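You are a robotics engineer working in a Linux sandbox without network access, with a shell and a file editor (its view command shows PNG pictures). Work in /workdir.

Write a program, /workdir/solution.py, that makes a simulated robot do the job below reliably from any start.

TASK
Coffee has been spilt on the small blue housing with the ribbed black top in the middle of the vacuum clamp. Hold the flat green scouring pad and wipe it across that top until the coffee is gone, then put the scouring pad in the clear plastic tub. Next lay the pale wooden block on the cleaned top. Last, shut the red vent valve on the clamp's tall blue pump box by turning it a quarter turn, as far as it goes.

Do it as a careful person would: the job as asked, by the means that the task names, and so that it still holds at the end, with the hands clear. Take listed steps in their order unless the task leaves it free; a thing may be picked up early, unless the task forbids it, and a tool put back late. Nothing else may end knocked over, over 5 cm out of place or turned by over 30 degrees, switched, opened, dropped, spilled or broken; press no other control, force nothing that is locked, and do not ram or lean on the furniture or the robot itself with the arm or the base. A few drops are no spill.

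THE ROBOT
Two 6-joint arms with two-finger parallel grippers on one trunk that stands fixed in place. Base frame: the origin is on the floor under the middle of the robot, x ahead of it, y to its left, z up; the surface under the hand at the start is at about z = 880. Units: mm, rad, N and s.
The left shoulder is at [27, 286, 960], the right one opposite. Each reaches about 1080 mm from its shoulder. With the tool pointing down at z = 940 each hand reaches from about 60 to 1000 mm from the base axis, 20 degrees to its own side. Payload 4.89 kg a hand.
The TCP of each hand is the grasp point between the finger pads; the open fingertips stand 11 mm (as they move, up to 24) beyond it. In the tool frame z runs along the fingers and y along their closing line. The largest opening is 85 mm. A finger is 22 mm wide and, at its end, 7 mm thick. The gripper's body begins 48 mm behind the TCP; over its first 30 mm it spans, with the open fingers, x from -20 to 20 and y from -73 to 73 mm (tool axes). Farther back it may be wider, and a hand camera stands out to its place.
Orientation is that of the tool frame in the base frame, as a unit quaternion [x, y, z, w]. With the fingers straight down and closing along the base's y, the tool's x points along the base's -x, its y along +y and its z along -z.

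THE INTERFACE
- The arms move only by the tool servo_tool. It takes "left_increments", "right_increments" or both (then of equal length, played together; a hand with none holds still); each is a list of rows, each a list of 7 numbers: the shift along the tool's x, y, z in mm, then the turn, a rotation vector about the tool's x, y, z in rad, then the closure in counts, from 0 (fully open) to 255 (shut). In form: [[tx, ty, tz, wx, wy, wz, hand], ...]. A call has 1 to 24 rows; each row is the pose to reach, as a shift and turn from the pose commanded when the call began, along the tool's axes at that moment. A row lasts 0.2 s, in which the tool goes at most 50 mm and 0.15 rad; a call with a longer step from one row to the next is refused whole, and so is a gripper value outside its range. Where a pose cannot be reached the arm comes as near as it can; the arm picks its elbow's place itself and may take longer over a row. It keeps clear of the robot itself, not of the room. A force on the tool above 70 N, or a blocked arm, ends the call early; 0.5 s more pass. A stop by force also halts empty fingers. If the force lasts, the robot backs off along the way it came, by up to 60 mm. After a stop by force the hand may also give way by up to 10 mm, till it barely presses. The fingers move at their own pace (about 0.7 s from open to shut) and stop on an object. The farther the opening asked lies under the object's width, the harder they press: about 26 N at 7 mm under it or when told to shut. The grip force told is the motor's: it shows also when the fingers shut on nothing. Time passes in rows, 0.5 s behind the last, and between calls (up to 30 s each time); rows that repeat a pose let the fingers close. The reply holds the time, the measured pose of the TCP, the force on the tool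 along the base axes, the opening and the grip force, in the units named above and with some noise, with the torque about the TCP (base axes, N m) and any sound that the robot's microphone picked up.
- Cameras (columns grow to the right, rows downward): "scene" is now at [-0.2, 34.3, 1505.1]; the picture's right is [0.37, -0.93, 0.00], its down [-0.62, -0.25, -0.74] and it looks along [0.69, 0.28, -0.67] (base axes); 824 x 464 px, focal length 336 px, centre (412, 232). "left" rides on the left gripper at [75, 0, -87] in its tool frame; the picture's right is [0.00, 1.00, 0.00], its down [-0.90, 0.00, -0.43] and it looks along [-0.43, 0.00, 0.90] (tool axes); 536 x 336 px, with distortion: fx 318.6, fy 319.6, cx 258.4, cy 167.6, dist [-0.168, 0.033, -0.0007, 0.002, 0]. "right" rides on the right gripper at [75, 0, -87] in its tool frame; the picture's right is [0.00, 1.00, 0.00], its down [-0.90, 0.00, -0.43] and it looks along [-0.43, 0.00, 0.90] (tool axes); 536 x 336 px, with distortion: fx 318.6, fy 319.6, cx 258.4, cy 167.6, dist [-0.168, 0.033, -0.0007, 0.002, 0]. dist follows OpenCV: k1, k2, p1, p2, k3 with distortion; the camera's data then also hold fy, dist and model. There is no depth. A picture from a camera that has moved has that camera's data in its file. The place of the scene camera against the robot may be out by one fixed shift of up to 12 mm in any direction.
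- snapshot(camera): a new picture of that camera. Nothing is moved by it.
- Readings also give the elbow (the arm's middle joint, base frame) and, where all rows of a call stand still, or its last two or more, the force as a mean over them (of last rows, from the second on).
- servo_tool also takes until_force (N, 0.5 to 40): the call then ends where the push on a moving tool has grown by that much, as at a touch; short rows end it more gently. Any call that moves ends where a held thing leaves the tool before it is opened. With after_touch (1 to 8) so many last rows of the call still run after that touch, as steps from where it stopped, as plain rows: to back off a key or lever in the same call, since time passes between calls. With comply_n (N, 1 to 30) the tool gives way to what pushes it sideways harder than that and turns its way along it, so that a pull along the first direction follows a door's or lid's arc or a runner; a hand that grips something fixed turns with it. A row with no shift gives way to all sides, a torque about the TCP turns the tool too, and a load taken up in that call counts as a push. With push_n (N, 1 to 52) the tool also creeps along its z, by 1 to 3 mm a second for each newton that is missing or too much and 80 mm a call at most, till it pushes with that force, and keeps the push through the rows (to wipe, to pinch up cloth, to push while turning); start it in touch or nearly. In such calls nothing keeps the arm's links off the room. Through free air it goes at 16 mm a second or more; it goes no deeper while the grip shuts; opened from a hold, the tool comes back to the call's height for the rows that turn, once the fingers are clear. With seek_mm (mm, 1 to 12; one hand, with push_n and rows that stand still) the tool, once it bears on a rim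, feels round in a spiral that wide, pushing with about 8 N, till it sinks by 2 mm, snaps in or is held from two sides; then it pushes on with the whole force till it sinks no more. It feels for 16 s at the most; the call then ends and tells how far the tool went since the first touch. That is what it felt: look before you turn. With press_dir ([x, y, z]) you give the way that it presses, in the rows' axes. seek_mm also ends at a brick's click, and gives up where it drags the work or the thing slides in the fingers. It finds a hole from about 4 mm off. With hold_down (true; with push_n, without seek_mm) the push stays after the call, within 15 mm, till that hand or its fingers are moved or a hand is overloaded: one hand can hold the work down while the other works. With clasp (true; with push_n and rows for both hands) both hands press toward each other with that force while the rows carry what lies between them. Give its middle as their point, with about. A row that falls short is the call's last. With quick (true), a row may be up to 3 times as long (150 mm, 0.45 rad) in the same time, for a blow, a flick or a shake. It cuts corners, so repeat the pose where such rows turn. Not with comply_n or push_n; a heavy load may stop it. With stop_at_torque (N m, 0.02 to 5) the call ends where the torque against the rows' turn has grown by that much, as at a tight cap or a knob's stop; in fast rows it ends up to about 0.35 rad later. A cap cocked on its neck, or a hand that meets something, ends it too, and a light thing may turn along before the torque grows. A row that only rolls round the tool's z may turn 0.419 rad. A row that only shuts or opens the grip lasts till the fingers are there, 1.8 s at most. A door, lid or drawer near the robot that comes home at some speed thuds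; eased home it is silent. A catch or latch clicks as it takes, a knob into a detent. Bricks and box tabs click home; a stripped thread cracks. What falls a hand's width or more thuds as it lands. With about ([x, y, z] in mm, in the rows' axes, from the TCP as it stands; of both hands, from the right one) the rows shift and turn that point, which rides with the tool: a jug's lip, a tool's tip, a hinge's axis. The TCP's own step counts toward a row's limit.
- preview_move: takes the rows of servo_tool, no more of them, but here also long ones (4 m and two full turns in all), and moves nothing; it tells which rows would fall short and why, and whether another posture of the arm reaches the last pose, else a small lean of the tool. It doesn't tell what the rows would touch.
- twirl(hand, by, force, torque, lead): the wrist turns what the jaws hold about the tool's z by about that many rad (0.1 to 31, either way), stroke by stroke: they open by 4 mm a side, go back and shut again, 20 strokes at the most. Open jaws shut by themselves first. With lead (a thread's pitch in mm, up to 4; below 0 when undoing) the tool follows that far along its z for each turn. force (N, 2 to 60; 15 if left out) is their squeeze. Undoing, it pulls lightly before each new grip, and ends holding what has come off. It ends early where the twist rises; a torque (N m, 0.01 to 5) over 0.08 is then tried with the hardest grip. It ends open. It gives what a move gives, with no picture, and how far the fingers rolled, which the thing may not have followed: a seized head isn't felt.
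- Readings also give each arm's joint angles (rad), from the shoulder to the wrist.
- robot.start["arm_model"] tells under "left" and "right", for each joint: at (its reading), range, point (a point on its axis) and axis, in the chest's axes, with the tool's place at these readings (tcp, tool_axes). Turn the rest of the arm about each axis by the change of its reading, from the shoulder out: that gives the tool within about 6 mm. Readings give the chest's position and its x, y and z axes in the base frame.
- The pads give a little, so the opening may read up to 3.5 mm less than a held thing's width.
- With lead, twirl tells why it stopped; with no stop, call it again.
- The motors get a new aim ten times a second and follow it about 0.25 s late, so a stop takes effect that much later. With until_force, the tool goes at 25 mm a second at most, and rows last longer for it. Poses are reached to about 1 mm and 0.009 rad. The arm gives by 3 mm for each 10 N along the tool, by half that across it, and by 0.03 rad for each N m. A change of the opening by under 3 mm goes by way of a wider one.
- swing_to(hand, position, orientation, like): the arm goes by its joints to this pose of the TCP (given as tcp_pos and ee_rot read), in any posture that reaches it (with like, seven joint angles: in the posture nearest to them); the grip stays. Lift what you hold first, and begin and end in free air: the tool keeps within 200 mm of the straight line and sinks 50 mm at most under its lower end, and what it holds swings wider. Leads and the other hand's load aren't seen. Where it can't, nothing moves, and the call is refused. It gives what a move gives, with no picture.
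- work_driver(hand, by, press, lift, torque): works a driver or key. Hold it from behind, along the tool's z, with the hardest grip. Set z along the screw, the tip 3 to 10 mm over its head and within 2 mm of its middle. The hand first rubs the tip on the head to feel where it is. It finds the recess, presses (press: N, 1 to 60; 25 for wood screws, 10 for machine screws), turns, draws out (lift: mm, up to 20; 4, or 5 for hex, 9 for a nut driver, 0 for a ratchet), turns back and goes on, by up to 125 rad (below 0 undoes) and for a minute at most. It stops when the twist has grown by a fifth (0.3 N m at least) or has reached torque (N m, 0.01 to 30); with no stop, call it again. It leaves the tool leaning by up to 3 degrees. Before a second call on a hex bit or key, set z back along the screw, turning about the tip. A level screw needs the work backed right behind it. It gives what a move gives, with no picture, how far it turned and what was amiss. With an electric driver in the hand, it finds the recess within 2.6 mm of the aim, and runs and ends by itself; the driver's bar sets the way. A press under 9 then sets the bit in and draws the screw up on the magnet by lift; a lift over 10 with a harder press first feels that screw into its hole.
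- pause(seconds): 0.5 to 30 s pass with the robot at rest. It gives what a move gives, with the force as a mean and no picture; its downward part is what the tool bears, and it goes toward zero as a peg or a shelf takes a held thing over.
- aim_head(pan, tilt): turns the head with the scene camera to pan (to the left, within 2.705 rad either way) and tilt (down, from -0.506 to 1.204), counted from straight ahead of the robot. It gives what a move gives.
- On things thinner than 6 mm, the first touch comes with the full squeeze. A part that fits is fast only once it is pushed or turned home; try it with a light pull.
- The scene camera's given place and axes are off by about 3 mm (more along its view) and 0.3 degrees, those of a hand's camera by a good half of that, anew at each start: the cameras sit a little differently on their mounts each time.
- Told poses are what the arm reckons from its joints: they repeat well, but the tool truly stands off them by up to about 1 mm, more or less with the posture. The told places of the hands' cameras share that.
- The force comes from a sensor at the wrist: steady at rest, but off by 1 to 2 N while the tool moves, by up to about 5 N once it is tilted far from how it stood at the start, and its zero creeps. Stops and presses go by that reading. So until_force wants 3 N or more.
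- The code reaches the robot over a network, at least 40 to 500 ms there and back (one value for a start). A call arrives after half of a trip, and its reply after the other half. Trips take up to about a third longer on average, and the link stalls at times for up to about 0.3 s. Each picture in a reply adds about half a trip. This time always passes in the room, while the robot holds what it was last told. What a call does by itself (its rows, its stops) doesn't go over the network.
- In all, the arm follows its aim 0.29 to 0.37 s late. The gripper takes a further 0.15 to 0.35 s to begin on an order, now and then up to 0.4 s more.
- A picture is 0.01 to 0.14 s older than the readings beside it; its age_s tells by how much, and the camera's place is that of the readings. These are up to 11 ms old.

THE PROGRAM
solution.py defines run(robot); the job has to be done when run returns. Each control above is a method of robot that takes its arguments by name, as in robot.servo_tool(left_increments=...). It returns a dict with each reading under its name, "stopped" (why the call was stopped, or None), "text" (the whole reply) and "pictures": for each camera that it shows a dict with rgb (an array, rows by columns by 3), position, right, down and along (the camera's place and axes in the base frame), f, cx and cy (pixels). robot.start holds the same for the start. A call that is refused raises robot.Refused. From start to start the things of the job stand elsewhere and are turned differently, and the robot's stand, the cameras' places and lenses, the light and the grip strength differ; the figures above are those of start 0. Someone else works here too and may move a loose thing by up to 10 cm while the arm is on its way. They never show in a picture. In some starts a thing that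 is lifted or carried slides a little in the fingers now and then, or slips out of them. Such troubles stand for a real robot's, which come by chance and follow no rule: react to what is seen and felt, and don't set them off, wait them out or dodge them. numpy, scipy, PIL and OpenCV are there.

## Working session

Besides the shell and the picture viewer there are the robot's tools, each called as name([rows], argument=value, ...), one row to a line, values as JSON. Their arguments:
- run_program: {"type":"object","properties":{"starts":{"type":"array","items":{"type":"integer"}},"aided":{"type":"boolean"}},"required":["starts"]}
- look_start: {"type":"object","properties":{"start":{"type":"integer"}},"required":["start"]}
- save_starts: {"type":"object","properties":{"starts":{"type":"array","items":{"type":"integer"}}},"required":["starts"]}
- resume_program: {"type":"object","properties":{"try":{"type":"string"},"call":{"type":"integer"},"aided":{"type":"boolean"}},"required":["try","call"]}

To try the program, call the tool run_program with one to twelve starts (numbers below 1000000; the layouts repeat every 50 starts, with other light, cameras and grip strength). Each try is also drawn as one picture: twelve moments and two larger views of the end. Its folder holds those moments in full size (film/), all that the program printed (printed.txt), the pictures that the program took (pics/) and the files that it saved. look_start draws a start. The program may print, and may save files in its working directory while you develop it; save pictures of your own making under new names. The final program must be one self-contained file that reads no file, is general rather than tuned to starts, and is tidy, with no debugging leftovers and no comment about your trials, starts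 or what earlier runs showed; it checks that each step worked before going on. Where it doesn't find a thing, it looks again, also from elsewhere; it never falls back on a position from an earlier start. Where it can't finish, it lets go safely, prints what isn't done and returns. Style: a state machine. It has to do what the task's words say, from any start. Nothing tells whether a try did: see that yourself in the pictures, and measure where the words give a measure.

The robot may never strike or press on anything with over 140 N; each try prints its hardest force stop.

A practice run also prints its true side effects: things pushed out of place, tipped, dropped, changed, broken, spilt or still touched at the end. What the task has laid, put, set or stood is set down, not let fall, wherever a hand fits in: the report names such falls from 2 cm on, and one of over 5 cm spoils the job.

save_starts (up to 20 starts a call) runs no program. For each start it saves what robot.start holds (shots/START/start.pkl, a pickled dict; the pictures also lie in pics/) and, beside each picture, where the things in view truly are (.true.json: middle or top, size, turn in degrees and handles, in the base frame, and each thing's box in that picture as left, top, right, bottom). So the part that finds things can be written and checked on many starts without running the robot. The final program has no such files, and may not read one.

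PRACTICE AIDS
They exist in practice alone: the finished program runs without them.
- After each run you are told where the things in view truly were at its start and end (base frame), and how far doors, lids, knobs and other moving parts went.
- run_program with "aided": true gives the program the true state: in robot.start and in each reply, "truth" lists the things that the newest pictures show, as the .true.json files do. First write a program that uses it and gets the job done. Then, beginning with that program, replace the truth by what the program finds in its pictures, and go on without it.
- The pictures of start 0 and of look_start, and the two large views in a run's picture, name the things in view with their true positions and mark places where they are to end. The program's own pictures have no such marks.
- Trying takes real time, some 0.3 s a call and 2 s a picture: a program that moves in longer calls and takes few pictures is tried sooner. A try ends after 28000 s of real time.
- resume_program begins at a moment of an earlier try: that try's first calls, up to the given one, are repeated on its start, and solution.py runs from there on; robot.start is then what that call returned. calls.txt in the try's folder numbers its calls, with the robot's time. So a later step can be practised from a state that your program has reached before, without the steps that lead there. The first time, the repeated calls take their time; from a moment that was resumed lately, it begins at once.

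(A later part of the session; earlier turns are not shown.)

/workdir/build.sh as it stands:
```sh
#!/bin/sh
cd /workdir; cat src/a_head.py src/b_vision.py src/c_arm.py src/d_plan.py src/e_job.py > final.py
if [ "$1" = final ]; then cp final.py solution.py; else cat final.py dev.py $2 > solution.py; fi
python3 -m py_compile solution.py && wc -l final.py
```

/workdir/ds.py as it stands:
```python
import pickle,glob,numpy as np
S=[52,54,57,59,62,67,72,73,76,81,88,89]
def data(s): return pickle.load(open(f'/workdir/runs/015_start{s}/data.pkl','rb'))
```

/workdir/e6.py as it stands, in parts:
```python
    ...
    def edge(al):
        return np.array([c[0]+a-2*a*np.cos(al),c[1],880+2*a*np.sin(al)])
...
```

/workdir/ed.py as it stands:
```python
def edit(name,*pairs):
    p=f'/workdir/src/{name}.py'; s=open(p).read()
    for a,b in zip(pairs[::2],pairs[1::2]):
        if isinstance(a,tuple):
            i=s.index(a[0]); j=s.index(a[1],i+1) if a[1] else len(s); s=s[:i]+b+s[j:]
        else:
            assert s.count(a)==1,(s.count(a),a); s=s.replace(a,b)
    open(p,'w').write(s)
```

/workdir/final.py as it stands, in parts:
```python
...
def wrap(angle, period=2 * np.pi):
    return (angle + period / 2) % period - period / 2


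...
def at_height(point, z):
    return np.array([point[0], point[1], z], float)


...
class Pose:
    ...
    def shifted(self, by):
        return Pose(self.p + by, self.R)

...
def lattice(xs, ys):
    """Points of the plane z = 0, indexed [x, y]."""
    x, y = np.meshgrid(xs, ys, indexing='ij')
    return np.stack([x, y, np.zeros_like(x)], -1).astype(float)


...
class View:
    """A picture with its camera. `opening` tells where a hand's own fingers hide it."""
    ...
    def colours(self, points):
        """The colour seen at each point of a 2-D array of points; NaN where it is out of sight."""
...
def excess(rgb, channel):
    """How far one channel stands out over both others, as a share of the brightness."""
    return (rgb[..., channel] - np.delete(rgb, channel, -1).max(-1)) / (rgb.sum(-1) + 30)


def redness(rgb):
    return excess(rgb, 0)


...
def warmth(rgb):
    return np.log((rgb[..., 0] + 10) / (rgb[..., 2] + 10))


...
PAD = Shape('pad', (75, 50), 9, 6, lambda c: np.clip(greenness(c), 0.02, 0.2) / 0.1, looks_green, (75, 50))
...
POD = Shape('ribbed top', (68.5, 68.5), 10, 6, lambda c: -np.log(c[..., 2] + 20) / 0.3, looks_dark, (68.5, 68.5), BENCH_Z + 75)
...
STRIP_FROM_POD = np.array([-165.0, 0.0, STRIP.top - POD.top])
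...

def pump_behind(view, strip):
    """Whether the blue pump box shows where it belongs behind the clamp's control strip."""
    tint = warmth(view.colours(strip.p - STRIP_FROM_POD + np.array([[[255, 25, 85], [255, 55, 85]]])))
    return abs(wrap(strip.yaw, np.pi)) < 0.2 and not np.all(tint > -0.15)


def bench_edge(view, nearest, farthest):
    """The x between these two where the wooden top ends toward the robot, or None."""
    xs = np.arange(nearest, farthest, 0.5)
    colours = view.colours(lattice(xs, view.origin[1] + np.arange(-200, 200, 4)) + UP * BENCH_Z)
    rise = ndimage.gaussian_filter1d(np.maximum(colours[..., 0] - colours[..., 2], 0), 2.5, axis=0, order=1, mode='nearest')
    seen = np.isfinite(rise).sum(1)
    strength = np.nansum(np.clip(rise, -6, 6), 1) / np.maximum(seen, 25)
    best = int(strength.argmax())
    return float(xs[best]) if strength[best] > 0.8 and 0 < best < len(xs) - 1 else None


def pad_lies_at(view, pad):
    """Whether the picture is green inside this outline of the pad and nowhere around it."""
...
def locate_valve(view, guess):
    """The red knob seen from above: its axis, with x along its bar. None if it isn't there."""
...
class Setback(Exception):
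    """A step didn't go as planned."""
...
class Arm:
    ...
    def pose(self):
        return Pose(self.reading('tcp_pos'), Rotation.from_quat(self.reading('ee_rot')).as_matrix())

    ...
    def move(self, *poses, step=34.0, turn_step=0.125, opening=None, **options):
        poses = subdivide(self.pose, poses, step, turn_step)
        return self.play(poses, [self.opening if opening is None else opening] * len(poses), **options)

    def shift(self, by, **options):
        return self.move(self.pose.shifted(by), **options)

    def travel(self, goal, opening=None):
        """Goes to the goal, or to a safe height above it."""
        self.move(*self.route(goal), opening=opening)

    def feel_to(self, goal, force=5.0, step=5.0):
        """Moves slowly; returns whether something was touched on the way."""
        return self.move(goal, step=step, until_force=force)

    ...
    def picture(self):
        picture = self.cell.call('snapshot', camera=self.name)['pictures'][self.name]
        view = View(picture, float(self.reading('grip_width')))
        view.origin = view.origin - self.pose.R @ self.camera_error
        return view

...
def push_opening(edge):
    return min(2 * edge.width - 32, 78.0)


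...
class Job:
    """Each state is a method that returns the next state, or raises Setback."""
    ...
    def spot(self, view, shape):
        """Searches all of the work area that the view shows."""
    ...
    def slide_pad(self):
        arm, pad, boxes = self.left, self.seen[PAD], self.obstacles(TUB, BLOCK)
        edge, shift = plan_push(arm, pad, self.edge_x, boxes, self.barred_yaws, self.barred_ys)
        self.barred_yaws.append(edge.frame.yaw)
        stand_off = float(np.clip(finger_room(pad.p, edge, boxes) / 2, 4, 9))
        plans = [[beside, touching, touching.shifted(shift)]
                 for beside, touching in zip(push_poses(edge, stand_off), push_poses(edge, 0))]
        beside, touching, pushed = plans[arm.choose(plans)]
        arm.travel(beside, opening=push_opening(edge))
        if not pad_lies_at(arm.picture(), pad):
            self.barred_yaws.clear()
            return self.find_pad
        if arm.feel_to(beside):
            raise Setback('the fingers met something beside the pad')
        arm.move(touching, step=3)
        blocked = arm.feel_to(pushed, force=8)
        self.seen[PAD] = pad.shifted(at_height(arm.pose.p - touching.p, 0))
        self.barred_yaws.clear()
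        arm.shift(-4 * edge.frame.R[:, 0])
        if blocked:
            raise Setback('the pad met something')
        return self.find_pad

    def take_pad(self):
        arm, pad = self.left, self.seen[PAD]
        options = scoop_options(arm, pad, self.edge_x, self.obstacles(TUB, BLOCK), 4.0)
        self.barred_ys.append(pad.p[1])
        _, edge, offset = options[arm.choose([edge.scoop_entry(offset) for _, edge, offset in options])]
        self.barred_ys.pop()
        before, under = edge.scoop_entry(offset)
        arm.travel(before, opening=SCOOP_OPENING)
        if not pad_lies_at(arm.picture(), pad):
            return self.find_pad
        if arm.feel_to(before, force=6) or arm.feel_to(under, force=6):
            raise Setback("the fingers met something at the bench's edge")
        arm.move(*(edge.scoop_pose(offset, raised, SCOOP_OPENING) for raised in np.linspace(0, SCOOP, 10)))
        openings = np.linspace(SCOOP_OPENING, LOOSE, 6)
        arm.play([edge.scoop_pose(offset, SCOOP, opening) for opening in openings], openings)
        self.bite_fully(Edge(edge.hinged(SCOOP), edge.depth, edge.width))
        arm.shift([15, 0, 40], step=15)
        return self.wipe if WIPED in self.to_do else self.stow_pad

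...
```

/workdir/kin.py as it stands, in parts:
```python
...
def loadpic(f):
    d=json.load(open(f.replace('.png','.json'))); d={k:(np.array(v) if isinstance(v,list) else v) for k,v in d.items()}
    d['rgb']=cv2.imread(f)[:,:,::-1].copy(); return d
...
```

```bash
cd /workdir; python3 - <<'E'
from ed import edit
edit('b_vision',
"    return excess(rgb, 0)\n","    return excess(rgb, 0) - np.abs(rgb[..., 1] - rgb[..., 2]) / (rgb.sum(-1) + 30)\n",
("def pump_behind","def bench_edge"),'''def clamp_behind(view, strip):
    """Whether the black top and the blue pump box show where they belong behind the control strip."""
    pod = strip.p - STRIP_FROM_POD
    top = view.colours(pod + lattice(np.arange(-60, 61, 10), np.arange(-60, 61, 10)))
    black = (top.max(-1) < 0.55 * view.colours(strip.p[None, None]).max()) & (np.abs(warmth(top)) < 0.3)
    pump = warmth(view.colours(pod + np.array([[[255, 25, 85], [255, 55, 85]]])))
    return abs(wrap(strip.yaw, np.pi)) < 0.2 and black.mean() > 0.1 and not np.all(pump > -0.15)


''')
edit('e_job',"pump_behind","clamp_behind",
("        arm.travel(beside, opening","    def take_pad"),'''        arm.travel(beside, opening=push_opening(edge))
        met = arm.feel_to(beside)
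        moved = not pad_lies_at(arm.picture(), pad)
        if met and not moved:
            raise Setback('the fingers met something beside the pad')
        self.barred_yaws.clear()
        if moved:
            return self.find_pad
        length = np.linalg.norm(shift)
        arm.move(touching, step=4)
        for distance in (length - 45, length) if length > 80 else (length,):
            blocked = arm.feel_to(touching.shifted(shift * distance / length), force=8)
            self.seen[PAD] = pad.shifted(at_height(arm.pose.p - touching.p, 0))
            if blocked or distance == length or not pad_lies_at(arm.picture(), self.seen[PAD]):
                break
        arm.shift(-4 * edge.frame.R[:, 0])
        if blocked:
            raise Setback('the pad met something')
        return self.find_pad

''',"beside, touching, pushed = plans","beside, touching, _ = plans")
E
./build.sh dev; python3 - <<'E'
exec(open('/workdir/final.py').read())
from ds import *
import kin,pickle
from layouts import layout
p=locate_valve(View(kin.loadpic('runs/018_start1/pics/215_right.png'),85),np.array([823,-260,1061.])); print(p.p,np.degrees(p.yaw))
for s in S:
    d=data(s); T=d['valve']['truth']; c=np.array(T['vacuum clamp vent valve']['centre']); pod=np.array(T['vacuum clamp pod']['top'])
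    p=locate_valve(View(d['valve'],85),c)
    print(s,p and ((p.p-c).round(1),round(np.degrees(p.yaw))),*[q and (q.p-pod).round(0)[:2] for q in [Job.spot(None,View(d[t],d[t]['w']),POD) for t in ('head','pod','inspect')]])
E
```

```text
1193 final.py
[ 824.44444444 -261.63888889 1061.        ] -46.36074568963488
52 (array([-1.8, -1.2,  0. ]), -46) [-6. -4.] [ 2. -2.] [ -2. -19.]
54 (array([-2.1, -0.3,  0. ]), -47) None [5. 0.] [-1. -5.]
57 (array([-5.1, -1.3,  0. ]), -45) [-21.  -1.] [ 1. -0.] [ -4. -20.]
59 (array([-3.8, -0.9,  0. ]), -47) [-18.   1.] [ 2. -1.] [ -2. -10.]
62 (array([-2.2, -1.4,  0. ]), -46) [-4. -6.] None [  3. -11.]
67 (array([-2.4,  0.2,  0. ]), -46) [-10.   9.] [ 3. -1.] [ -0. -13.]
72 (array([-3. , -0.4,  0. ]), -44) None [ 2. -3.] [ -3. -17.]
73 (array([-3.3, -2.4,  0. ]), -47) [-4. -3.] [ 3. -2.] [  5. -10.]
76 (array([-2.4,  2.2,  0. ]), -46) [6. 5.] [3. 2.] [ -2. -18.]
81 (array([-2.7, -1.3,  0. ]), -46) [-13.  -5.] [ 2. -2.] [ -1. -19.]
88 (array([-3.9, -2.2,  0. ]), -46) [-3. -9.] [ 5. -0.] [  0. -10.]
89 (array([-4.5,  0.9,  0. ]), -44) [-6. 10.] None [ -3. -17.]
```

run_program(starts=[2,4,6,7,12,23,27,36], aided=true)

```text
start 2: the program ran to its end; ended at 247 s after 118 calls; force stops 0; side effects: none; picture: runs/019_start2/film.png
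truly, at the start (base frame, mm): scouring pad middle [542.0, 144.0, 885.0], turned 103.0 degrees; plastic drip tub middle [565.0, 362.0, 905.0], turned 84.0 degrees; pine offcut middle [845.0, 88.0, 898.0], turned -158.0 degrees; vacuum clamp pod top [508.0, -160.0, 965.0], turned -90.0 degrees; vacuum clamp vent valve middle [773.0, -210.0, 1061.0], turned to 90.0 degrees (shut 0.0, open 90.0); vacuum clamp switch middle [333.0, -80.0, 916.0], slid to 0.0 (shut 0.0, open 14.0)
truly, at the end (base frame, mm): scouring pad middle [560.0, 347.0, 913.0], turned 80.0 degrees; plastic drip tub middle [566.0, 362.0, 905.0], turned 83.0 degrees; pine offcut middle [508.0, -161.0, 983.0], turned -180.0 degrees; vacuum clamp pod top [508.0, -160.0, 965.0], turned -90.0 degrees; vacuum clamp vent valve middle [773.0, -210.0, 1061.0], turned to -0.0 degrees (shut 0.0, open 90.0); bare fibreboard door middle [508.0, -674.0, 925.0], turned -88.0 degrees; bare fibreboard door middle [508.0, -672.0, 907.0], turned -89.0 degrees; bare fibreboard door middle [508.0, -670.0, 889.0], turned -90.0 degrees
truly, parts that move: vacuum clamp vent valve turns from 0 (shut) to 90 (open) degrees: 90 at the start, -0 to 90 on the way, -0 at the end; vacuum clamp switch slides from 0 (shut) to 14 (open) mm: 0 at the start, 0 to 0 on the way, 0 at the end; cabinet hinge arm turns from 0 (shut) to 100 (open) degrees: -0 at the start, -0 to -0 on the way, -0 at the end; cabinet hinge arm turns from 0 (shut) to 100 (open) degrees: -0 at the start, -0 to -0 on the way, -0 at the end; cabinet hinge arm turns from 0 (shut) to 100 (open) degrees: -0 at the start, -0 to -0 on the way, -0 at the end; cabinet hinge arm turns from 0 (shut) to 100 (open) degrees: -0 at the start, -0 to -0 on the way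, -0 at the end; cabinet hinge arm turns from 0 (shut) to 100 (open) degrees: -0 at the start, -0 to -0 on the way, -0 at the end; cabinet hinge arm turns from 0 (shut) to 100 (open) degrees: -0 at the start, -0 to -0 on the way, -0 at the end
The job is done.

start 4: the program ran to its end; ended at 250 s after 175 calls; force stops 0; side effects: none; picture: runs/019_start4/film.png
truly, at the start (base frame, mm): scouring pad middle [320.0, 163.0, 885.0], turned 90.0 degrees; plastic drip tub middle [572.0, 186.0, 905.0], turned 155.0 degrees; pine offcut middle [417.0, 50.0, 898.0], turned 87.0 degrees; vacuum clamp pod top [508.0, -260.0, 965.0], turned -90.0 degrees; vacuum clamp vent valve middle [773.0, -310.0, 1061.0], turned to 90.0 degrees (shut 0.0, open 90.0); vacuum clamp switch middle [333.0, -180.0, 916.0], slid to 0.0 (shut 0.0, open 14.0)
truly, at the end (base frame, mm): scouring pad middle [563.0, -136.0, 894.0], turned 1.0 degrees; plastic drip tub middle [572.0, 186.0, 905.0], turned 155.0 degrees; pine offcut middle [423.0, 50.0, 898.0], turned 86.0 degrees; vacuum clamp pod top [508.0, -260.0, 965.0], turned -90.0 degrees; vacuum clamp vent valve middle [773.0, -310.0, 1061.0], turned to 90.0 degrees (shut 0.0, open 90.0)
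truly, parts that move: vacuum clamp vent valve turns from 0 (shut) to 90 (open) degrees: 90 at the start, 90 to 90 on the way, 90 at the end; vacuum clamp switch slides from 0 (shut) to 14 (open) mm: 0 at the start, 0 to 0 on the way, 0 at the end; cabinet hinge arm turns from 0 (shut) to 100 (open) degrees: -0 at the start, -0 to -0 on the way, -0 at the end; cabinet hinge arm turns from 0 (shut) to 100 (open) degrees: -0 at the start, -0 to -0 on the way, -0 at the end; cabinet hinge arm turns from 0 (shut) to 100 (open) degrees: -0 at the start, -0 to -0 on the way, -0 at the end; cabinet hinge arm turns from 0 (shut) to 100 (open) degrees: -0 at the start, -0 to -0 on the way, -0 at the end; cabinet hinge arm turns from 0 (shut) to 100 (open) degrees: -0 at the start, -0 to -0 on the way, -0 at the end; cabinet hinge arm turns from 0 (shut) to 100 (open) degrees: -0 at the start, -0 to -0 on the way, -0 at the end
stow_pad: it slipped out of the left hand
check_tub: the pad is not in the tub
slide_pad: the left arm finds no way there
slide_pad: there is no way to slide the pad to the bench's edge
slide_pad: there is no way to slide the pad to the bench's edge
slide_pad: there is no way to slide the pad to the bench's edge
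slide_pad: there is no way to slide the pad to the bench's edge
slide_pad: there is no way to slide the pad to the bench's edge
Not done: putting the pad in the tub, laying the block on the top, shutting the vent valve

start 6: the program ran to its end; ended at 642 s after 324 calls; force stops 0; side effects: scourer on the floor; scourer was laid on the spill, not wiped over it; picture: runs/019_start6/film.png
truly, at the start (base frame, mm): scouring pad middle [318.0, 317.0, 885.0], turned -63.0 degrees; plastic drip tub middle [543.0, 349.0, 905.0], turned 180.0 degrees; pine offcut middle [516.0, 96.0, 898.0], turned 143.0 degrees; vacuum clamp pod top [458.0, -160.0, 965.0], turned -90.0 degrees; vacuum clamp vent valve middle [723.0, -210.0, 1061.0], turned to 90.0 degrees (shut 0.0, open 90.0); vacuum clamp switch middle [283.0, -80.0, 916.0], slid to 0.0 (shut 0.0, open 14.0); cabinet hinge arm middle [711.0, 350.0, 904.0], turned to -0.0 degrees (shut 0.0, open 100.0); cabinet hinge middle [711.0, 385.0, 891.0], turned -90.0 degrees; cabinet hinge arm middle [712.0, 450.0, 904.0], turned to -0.0 degrees (shut 0.0, open 100.0); cabinet hinge arm middle [783.0, 351.0, 904.0], turned to -0.0 degrees (shut 0.0, open 100.0)
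truly, at the end (base frame, mm): plastic drip tub middle [532.0, 371.0, 905.0], turned 152.0 degrees; pine offcut middle [516.0, 96.0, 898.0], turned 143.0 degrees; vacuum clamp pod top [458.0, -160.0, 965.0], turned -90.0 degrees; vacuum clamp vent valve middle [723.0, -210.0, 1061.0], turned to 90.0 degrees (shut 0.0, open 90.0); bare fibreboard door middle [458.0, -674.0, 925.0], turned -88.0 degrees; bare fibreboard door middle [458.0, -672.0, 907.0], turned -89.0 degrees; bare fibreboard door middle [458.0, -670.0, 889.0], turned -90.0 degrees; cabinet hinge arm middle [711.0, 350.0, 904.0], turned to -0.0 degrees (shut 0.0, open 100.0)
truly, parts that move: vacuum clamp vent valve turns from 0 (shut) to 90 (open) degrees: 90 at the start, 90 to 90 on the way, 90 at the end; vacuum clamp switch slides from 0 (shut) to 14 (open) mm: 0 at the start, 0 to 0 on the way, 0 at the end; cabinet hinge arm turns from 0 (shut) to 100 (open) degrees: -0 at the start, -0 to -0 on the way, -0 at the end; cabinet hinge arm turns from 0 (shut) to 100 (open) degrees: -0 at the start, -0 to -0 on the way, -0 at the end; cabinet hinge arm turns from 0 (shut) to 100 (open) degrees: -0 at the start, -0 to -0 on the way, -0 at the end; cabinet hinge arm turns from 0 (shut) to 100 (open) degrees: -0 at the start, -0 to -0 on the way, -0 at the end; cabinet hinge arm turns from 0 (shut) to 100 (open) degrees: -0 at the start, -0 to -0 on the way, -0 at the end; cabinet hinge arm turns from 0 (shut) to 100 (open) degrees: -0 at the start, -0 to -0 on the way, -0 at the end
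slide_pad: the fingers met something beside the pad
take_pad: stopped in row 23 (left hand): the arm was blocked (upper arm on something outside); the commanded pose is now the measured one
take_pad: stopped in row 20 (left hand): the arm was blocked (upper arm on something outside); the commanded pose is now the measured one
take_pad: stopped in row 21 (left hand): the arm was blocked (upper arm on something outside); the commanded pose is now the measured one
take_pad: stopped in row 21 (left hand): the arm was blocked; the commanded pose is now the measured one
take_pad: the fingers missed the pad
take_pad: the fingers missed the pad
find_pad: the pad is nowhere to be seen
find_pad: the pad is nowhere to be seen
find_pad: the pad is nowhere to be seen
find_pad: the pad is nowhere to be seen
find_pad: the pad is nowhere to be seen
Not done: wiping the coffee off, putting the pad in the tub, laying the block on the top, shutting the vent valve

start 7: the program ran to its end; ended at 379 s after 221 calls; force stops 0; side effects: none; picture: runs/019_start7/film.png
truly, at the start (base frame, mm): scouring pad middle [353.0, 15.0, 885.0], turned -141.0 degrees; plastic drip tub middle [450.0, 387.0, 905.0], turned 166.0 degrees; pine offcut middle [365.0, 223.0, 898.0], turned 153.0 degrees; vacuum clamp pod top [458.0, -210.0, 965.0], turned -90.0 degrees; vacuum clamp vent valve middle [723.0, -260.0, 1061.0], turned to 90.0 degrees (shut 0.0, open 90.0); vacuum clamp switch middle [283.0, -130.0, 916.0], slid to 0.0 (shut 0.0, open 14.0)
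truly, at the end (base frame, mm): scouring pad middle [473.0, 381.0, 915.0], turned -15.0 degrees; plastic drip tub middle [450.0, 387.0, 905.0], turned 166.0 degrees; pine offcut middle [459.0, -208.0, 983.0], turned -179.0 degrees; vacuum clamp pod top [458.0, -210.0, 965.0], turned -90.0 degrees; vacuum clamp vent valve middle [723.0, -260.0, 1061.0], turned to -0.0 degrees (shut 0.0, open 90.0); bare fibreboard door middle [458.0, -724.0, 925.0], turned -88.0 degrees; bare fibreboard door middle [458.0, -722.0, 907.0], turned -89.0 degrees; cabinet hinge arm middle [712.0, 299.0, 904.0], turned to -0.0 degrees (shut 0.0, open 100.0); bare fibreboard door middle [458.0, -720.0, 889.0], turned -90.0 degrees; cabinet hinge arm middle [712.0, 400.0, 904.0], turned to -0.0 degrees (shut 0.0, open 100.0)
truly, parts that move: vacuum clamp vent valve turns from 0 (shut) to 90 (open) degrees: 90 at the start, -0 to 90 on the way, -0 at the end; vacuum clamp switch slides from 0 (shut) to 14 (open) mm: 0 at the start, 0 to 0 on the way, 0 at the end; cabinet hinge arm turns from 0 (shut) to 100 (open) degrees: -0 at the start, -0 to -0 on the way, -0 at the end; cabinet hinge arm turns from 0 (shut) to 100 (open) degrees: -0 at the start, -0 to -0 on the way, -0 at the end; cabinet hinge arm turns from 0 (shut) to 100 (open) degrees: -0 at the start, -0 to -0 on the way, -0 at the end; cabinet hinge arm turns from 0 (shut) to 100 (open) degrees: -0 at the start, -0 to -0 on the way, -0 at the end; cabinet hinge arm turns from 0 (shut) to 100 (open) degrees: -0 at the start, -0 to -0 on the way, -0 at the end; cabinet hinge arm turns from 0 (shut) to 100 (open) degrees: -0 at the start, -0 to -0 on the way, -0 at the end
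slide_pad: the pad met something
slide_pad: the pad met something
slide_pad: the pad met something
slide_pad: the pad met something
The job is done.

start 12: the program ran to its end; ended at 759 s after 411 calls; force stops 0; side effects: none; picture: runs/019_start12/film.png
truly, at the start (base frame, mm): scouring pad middle [391.0, 111.0, 885.0], turned -103.0 degrees; plastic drip tub middle [426.0, 315.0, 905.0], turned -159.0 degrees; pine offcut middle [790.0, -76.0, 898.0], turned -5.0 degrees; vacuum clamp pod top [458.0, -260.0, 965.0], turned -90.0 degrees; vacuum clamp vent valve middle [723.0, -310.0, 1061.0], turned to 90.0 degrees (shut 0.0, open 90.0); vacuum clamp switch middle [283.0, -180.0, 916.0], slid to 0.0 (shut 0.0, open 14.0)
truly, at the end (base frame, mm): scouring pad middle [438.0, -35.0, 884.0], turned 87.0 degrees; plastic drip tub middle [426.0, 315.0, 905.0], turned -159.0 degrees; pine offcut middle [790.0, -76.0, 898.0], turned -5.0 degrees; vacuum clamp pod top [458.0, -260.0, 965.0], turned -90.0 degrees; vacuum clamp vent valve middle [723.0, -310.0, 1061.0], turned to 90.0 degrees (shut 0.0, open 90.0); cabinet hinge arm middle [712.0, 350.0, 904.0], turned to -0.0 degrees (shut 0.0, open 100.0); bare fibreboard door middle [458.0, -774.0, 925.0], turned -88.0 degrees; cabinet hinge arm middle [712.0, 249.0, 904.0], turned to -0.0 degrees (shut 0.0, open 100.0)
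truly, parts that move: vacuum clamp vent valve turns from 0 (shut) to 90 (open) degrees: 90 at the start, 90 to 90 on the way, 90 at the end; vacuum clamp switch slides from 0 (shut) to 14 (open) mm: 0 at the start, 0 to 0 on the way, 0 at the end; cabinet hinge arm turns from 0 (shut) to 100 (open) degrees: -0 at the start, -0 to -0 on the way, -0 at the end; cabinet hinge arm turns from 0 (shut) to 100 (open) degrees: -0 at the start, -0 to -0 on the way, -0 at the end; cabinet hinge arm turns from 0 (shut) to 100 (open) degrees: -0 at the start, -0 to -0 on the way, -0 at the end; cabinet hinge arm turns from 0 (shut) to 100 (open) degrees: -0 at the start, -0 to -0 on the way, -0 at the end; cabinet hinge arm turns from 0 (shut) to 100 (open) degrees: -0 at the start, -0 to -0 on the way, -0 at the end; cabinet hinge arm turns from 0 (shut) to 100 (open) degrees: -0 at the start, -0 to -0 on the way, -0 at the end
wipe: it slipped out of the left hand
stow_pad: it slipped out of the left hand
check_tub: the pad is not in the tub
find_pad: the pad is nowhere to be seen
find_pad: the pad is nowhere to be seen
find_pad: the pad is nowhere to be seen
find_pad: the pad is nowhere to be seen
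find_pad: the pad is nowhere to be seen
find_pad: the pad is nowhere to be seen
Not done: putting the pad in the tub, laying the block on the top, shutting the vent valve

start 23: the program ran to its end; ended at 468 s after 292 calls; force stops 0; side effects: scourer on the floor; scourer was dropped, not set down; scourer was laid on the spill, not wiped over it; scouring pad was let fall 83 cm into its place; picture: runs/019_start23/film.png
truly, at the start (base frame, mm): scouring pad middle [347.0, 408.0, 885.0], turned 96.0 degrees; plastic drip tub middle [545.0, 523.0, 905.0], turned 2.0 degrees; pine offcut middle [412.0, 181.0, 898.0], turned 77.0 degrees; vacuum clamp pod top [458.0, -210.0, 965.0], turned -90.0 degrees; vacuum clamp vent valve middle [723.0, -260.0, 1061.0], turned to 90.0 degrees (shut 0.0, open 90.0); vacuum clamp switch middle [283.0, -130.0, 916.0], slid to 0.0 (shut 0.0, open 14.0)
truly, at the end (base frame, mm): plastic drip tub middle [545.0, 523.0, 905.0], turned 2.0 degrees; pine offcut middle [412.0, 181.0, 898.0], turned 77.0 degrees; vacuum clamp pod top [458.0, -210.0, 965.0], turned -90.0 degrees; vacuum clamp vent valve middle [723.0, -260.0, 1061.0], turned to 90.0 degrees (shut 0.0, open 90.0); bare fibreboard door middle [458.0, -724.0, 925.0], turned -88.0 degrees; bare fibreboard door middle [458.0, -722.0, 907.0], turned -89.0 degrees; cabinet hinge arm middle [711.0, 300.0, 904.0], turned to -0.0 degrees (shut 0.0, open 100.0); cabinet hinge arm middle [712.0, 400.0, 904.0], turned to -0.0 degrees (shut 0.0, open 100.0); bare fibreboard door middle [458.0, -720.0, 889.0], turned -90.0 degrees; cabinet hinge middle [711.0, 335.0, 891.0], turned -90.0 degrees
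truly, parts that move: vacuum clamp vent valve turns from 0 (shut) to 90 (open) degrees: 90 at the start, 90 to 90 on the way, 90 at the end; vacuum clamp switch slides from 0 (shut) to 14 (open) mm: 0 at the start, 0 to 0 on the way, 0 at the end; cabinet hinge arm turns from 0 (shut) to 100 (open) degrees: -0 at the start, -0 to -0 on the way, -0 at the end; cabinet hinge arm turns from 0 (shut) to 100 (open) degrees: -0 at the start, -0 to -0 on the way, -0 at the end; cabinet hinge arm turns from 0 (shut) to 100 (open) degrees: -0 at the start, -0 to -0 on the way, -0 at the end; cabinet hinge arm turns from 0 (shut) to 100 (open) degrees: -0 at the start, -0 to -0 on the way, -0 at the end; cabinet hinge arm turns from 0 (shut) to 100 (open) degrees: -0 at the start, -0 to -0 on the way, -0 at the end; cabinet hinge arm turns from 0 (shut) to 100 (open) degrees: -0 at the start, -0 to -0 on the way, -0 at the end
take_pad: stopped in row 4 (left hand): the arm was blocked (upper arm on something outside); the commanded pose is now the measured one
take_pad: stopped in row 21 (left hand): the arm was blocked (upper arm on something outside); the commanded pose is now the measured one
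find_pad: the pad is nowhere to be seen
find_pad: the pad is nowhere to be seen
find_pad: the pad is nowhere to be seen
find_pad: the pad is nowhere to be seen
find_pad: the pad is nowhere to be seen
find_pad: the pad is nowhere to be seen
Not done: wiping the coffee off, putting the pad in the tub, laying the block on the top, shutting the vent valve

start 27: the program ran to its end; ended at 250 s after 118 calls; force stops 0; side effects: none; picture: runs/019_start27/film.png
truly, at the start (base frame, mm): scouring pad middle [619.0, 58.0, 885.0], turned 85.0 degrees; plastic drip tub middle [472.0, 461.0, 905.0], turned 137.0 degrees; pine offcut middle [811.0, 50.0, 898.0], turned 145.0 degrees; vacuum clamp pod top [558.0, -160.0, 965.0], turned -90.0 degrees; vacuum clamp vent valve middle [823.0, -210.0, 1061.0], turned to 90.0 degrees (shut 0.0, open 90.0); vacuum clamp switch middle [383.0, -80.0, 916.0], slid to 0.0 (shut 0.0, open 14.0)
truly, at the end (base frame, mm): scouring pad middle [484.0, 450.0, 913.0], turned 140.0 degrees; plastic drip tub middle [470.0, 459.0, 905.0], turned 138.0 degrees; pine offcut middle [559.0, -161.0, 983.0], turned -180.0 degrees; vacuum clamp pod top [558.0, -160.0, 965.0], turned -90.0 degrees; vacuum clamp vent valve middle [823.0, -210.0, 1061.0], turned to -0.0 degrees (shut 0.0, open 90.0); bare fibreboard door middle [558.0, -674.0, 925.0], turned -88.0 degrees; bare fibreboard door middle [558.0, -672.0, 907.0], turned -89.0 degrees
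truly, parts that move: vacuum clamp vent valve turns from 0 (shut) to 90 (open) degrees: 90 at the start, -0 to 90 on the way, -0 at the end; vacuum clamp switch slides from 0 (shut) to 14 (open) mm: 0 at the start, 0 to 0 on the way, 0 at the end; cabinet hinge arm turns from 0 (shut) to 100 (open) degrees: -0 at the start, -0 to -0 on the way, -0 at the end; cabinet hinge arm turns from 0 (shut) to 100 (open) degrees: -0 at the start, -0 to -0 on the way, -0 at the end; cabinet hinge arm turns from 0 (shut) to 100 (open) degrees: -0 at the start, -0 to -0 on the way, -0 at the end; cabinet hinge arm turns from 0 (shut) to 100 (open) degrees: -0 at the start, -0 to -0 on the way, -0 at the end; cabinet hinge arm turns from 0 (shut) to 100 (open) degrees: -0 at the start, -0 to -0 on the way, -0 at the end; cabinet hinge arm turns from 0 (shut) to 100 (open) degrees: -0 at the start, -0 to -0 on the way, -0 at the end
The job is done.

start 36: the program ran to its end; ended at 255 s after 131 calls; force stops 0; side effects: none; picture: runs/019_start36/film.png
truly, at the start (base frame, mm): scouring pad middle [409.0, 416.0, 885.0], turned -176.0 degrees; plastic drip tub middle [530.0, 241.0, 905.0], turned 36.0 degrees; pine offcut middle [560.0, 37.0, 898.0], turned 70.0 degrees; vacuum clamp pod top [458.0, -210.0, 965.0], turned -90.0 degrees; vacuum clamp vent valve middle [723.0, -260.0, 1061.0], turned to 90.0 degrees (shut 0.0, open 90.0); vacuum clamp switch middle [283.0, -130.0, 916.0], slid to 0.0 (shut 0.0, open 14.0)
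truly, at the end (base frame, mm): scouring pad middle [510.0, 227.0, 915.0], turned -144.0 degrees; plastic drip tub middle [530.0, 241.0, 905.0], turned 36.0 degrees; pine offcut middle [457.0, -209.0, 983.0], turned -180.0 degrees; vacuum clamp pod top [458.0, -210.0, 965.0], turned -90.0 degrees; vacuum clamp vent valve middle [723.0, -260.0, 1061.0], turned to -0.0 degrees (shut 0.0, open 90.0); bare fibreboard door middle [458.0, -724.0, 925.0], turned -88.0 degrees; bare fibreboard door middle [458.0, -722.0, 907.0], turned -89.0 degrees; cabinet hinge arm middle [712.0, 299.0, 904.0], turned to -0.0 degrees (shut 0.0, open 100.0); bare fibreboard door middle [458.0, -720.0, 889.0], turned -90.0 degrees; cabinet hinge arm middle [712.0, 400.0, 904.0], turned to -0.0 degrees (shut 0.0, open 100.0)
truly, parts that move: vacuum clamp vent valve turns from 0 (shut) to 90 (open) degrees: 90 at the start, 0 to 90 on the way, -0 at the end; vacuum clamp switch slides from 0 (shut) to 14 (open) mm: 0 at the start, 0 to 0 on the way, 0 at the end; cabinet hinge arm turns from 0 (shut) to 100 (open) degrees: -0 at the start, -0 to -0 on the way, -0 at the end; cabinet hinge arm turns from 0 (shut) to 100 (open) degrees: -0 at the start, -0 to -0 on the way, -0 at the end; cabinet hinge arm turns from 0 (shut) to 100 (open) degrees: -0 at the start, -0 to -0 on the way, -0 at the end; cabinet hinge arm turns from 0 (shut) to 100 (open) degrees: -0 at the start, -0 to -0 on the way, -0 at the end; cabinet hinge arm turns from 0 (shut) to 100 (open) degrees: -0 at the start, -0 to -0 on the way, -0 at the end; cabinet hinge arm turns from 0 (shut) to 100 (open) degrees: -0 at the start, -0 to -0 on the way, -0 at the end
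The job is done.
```

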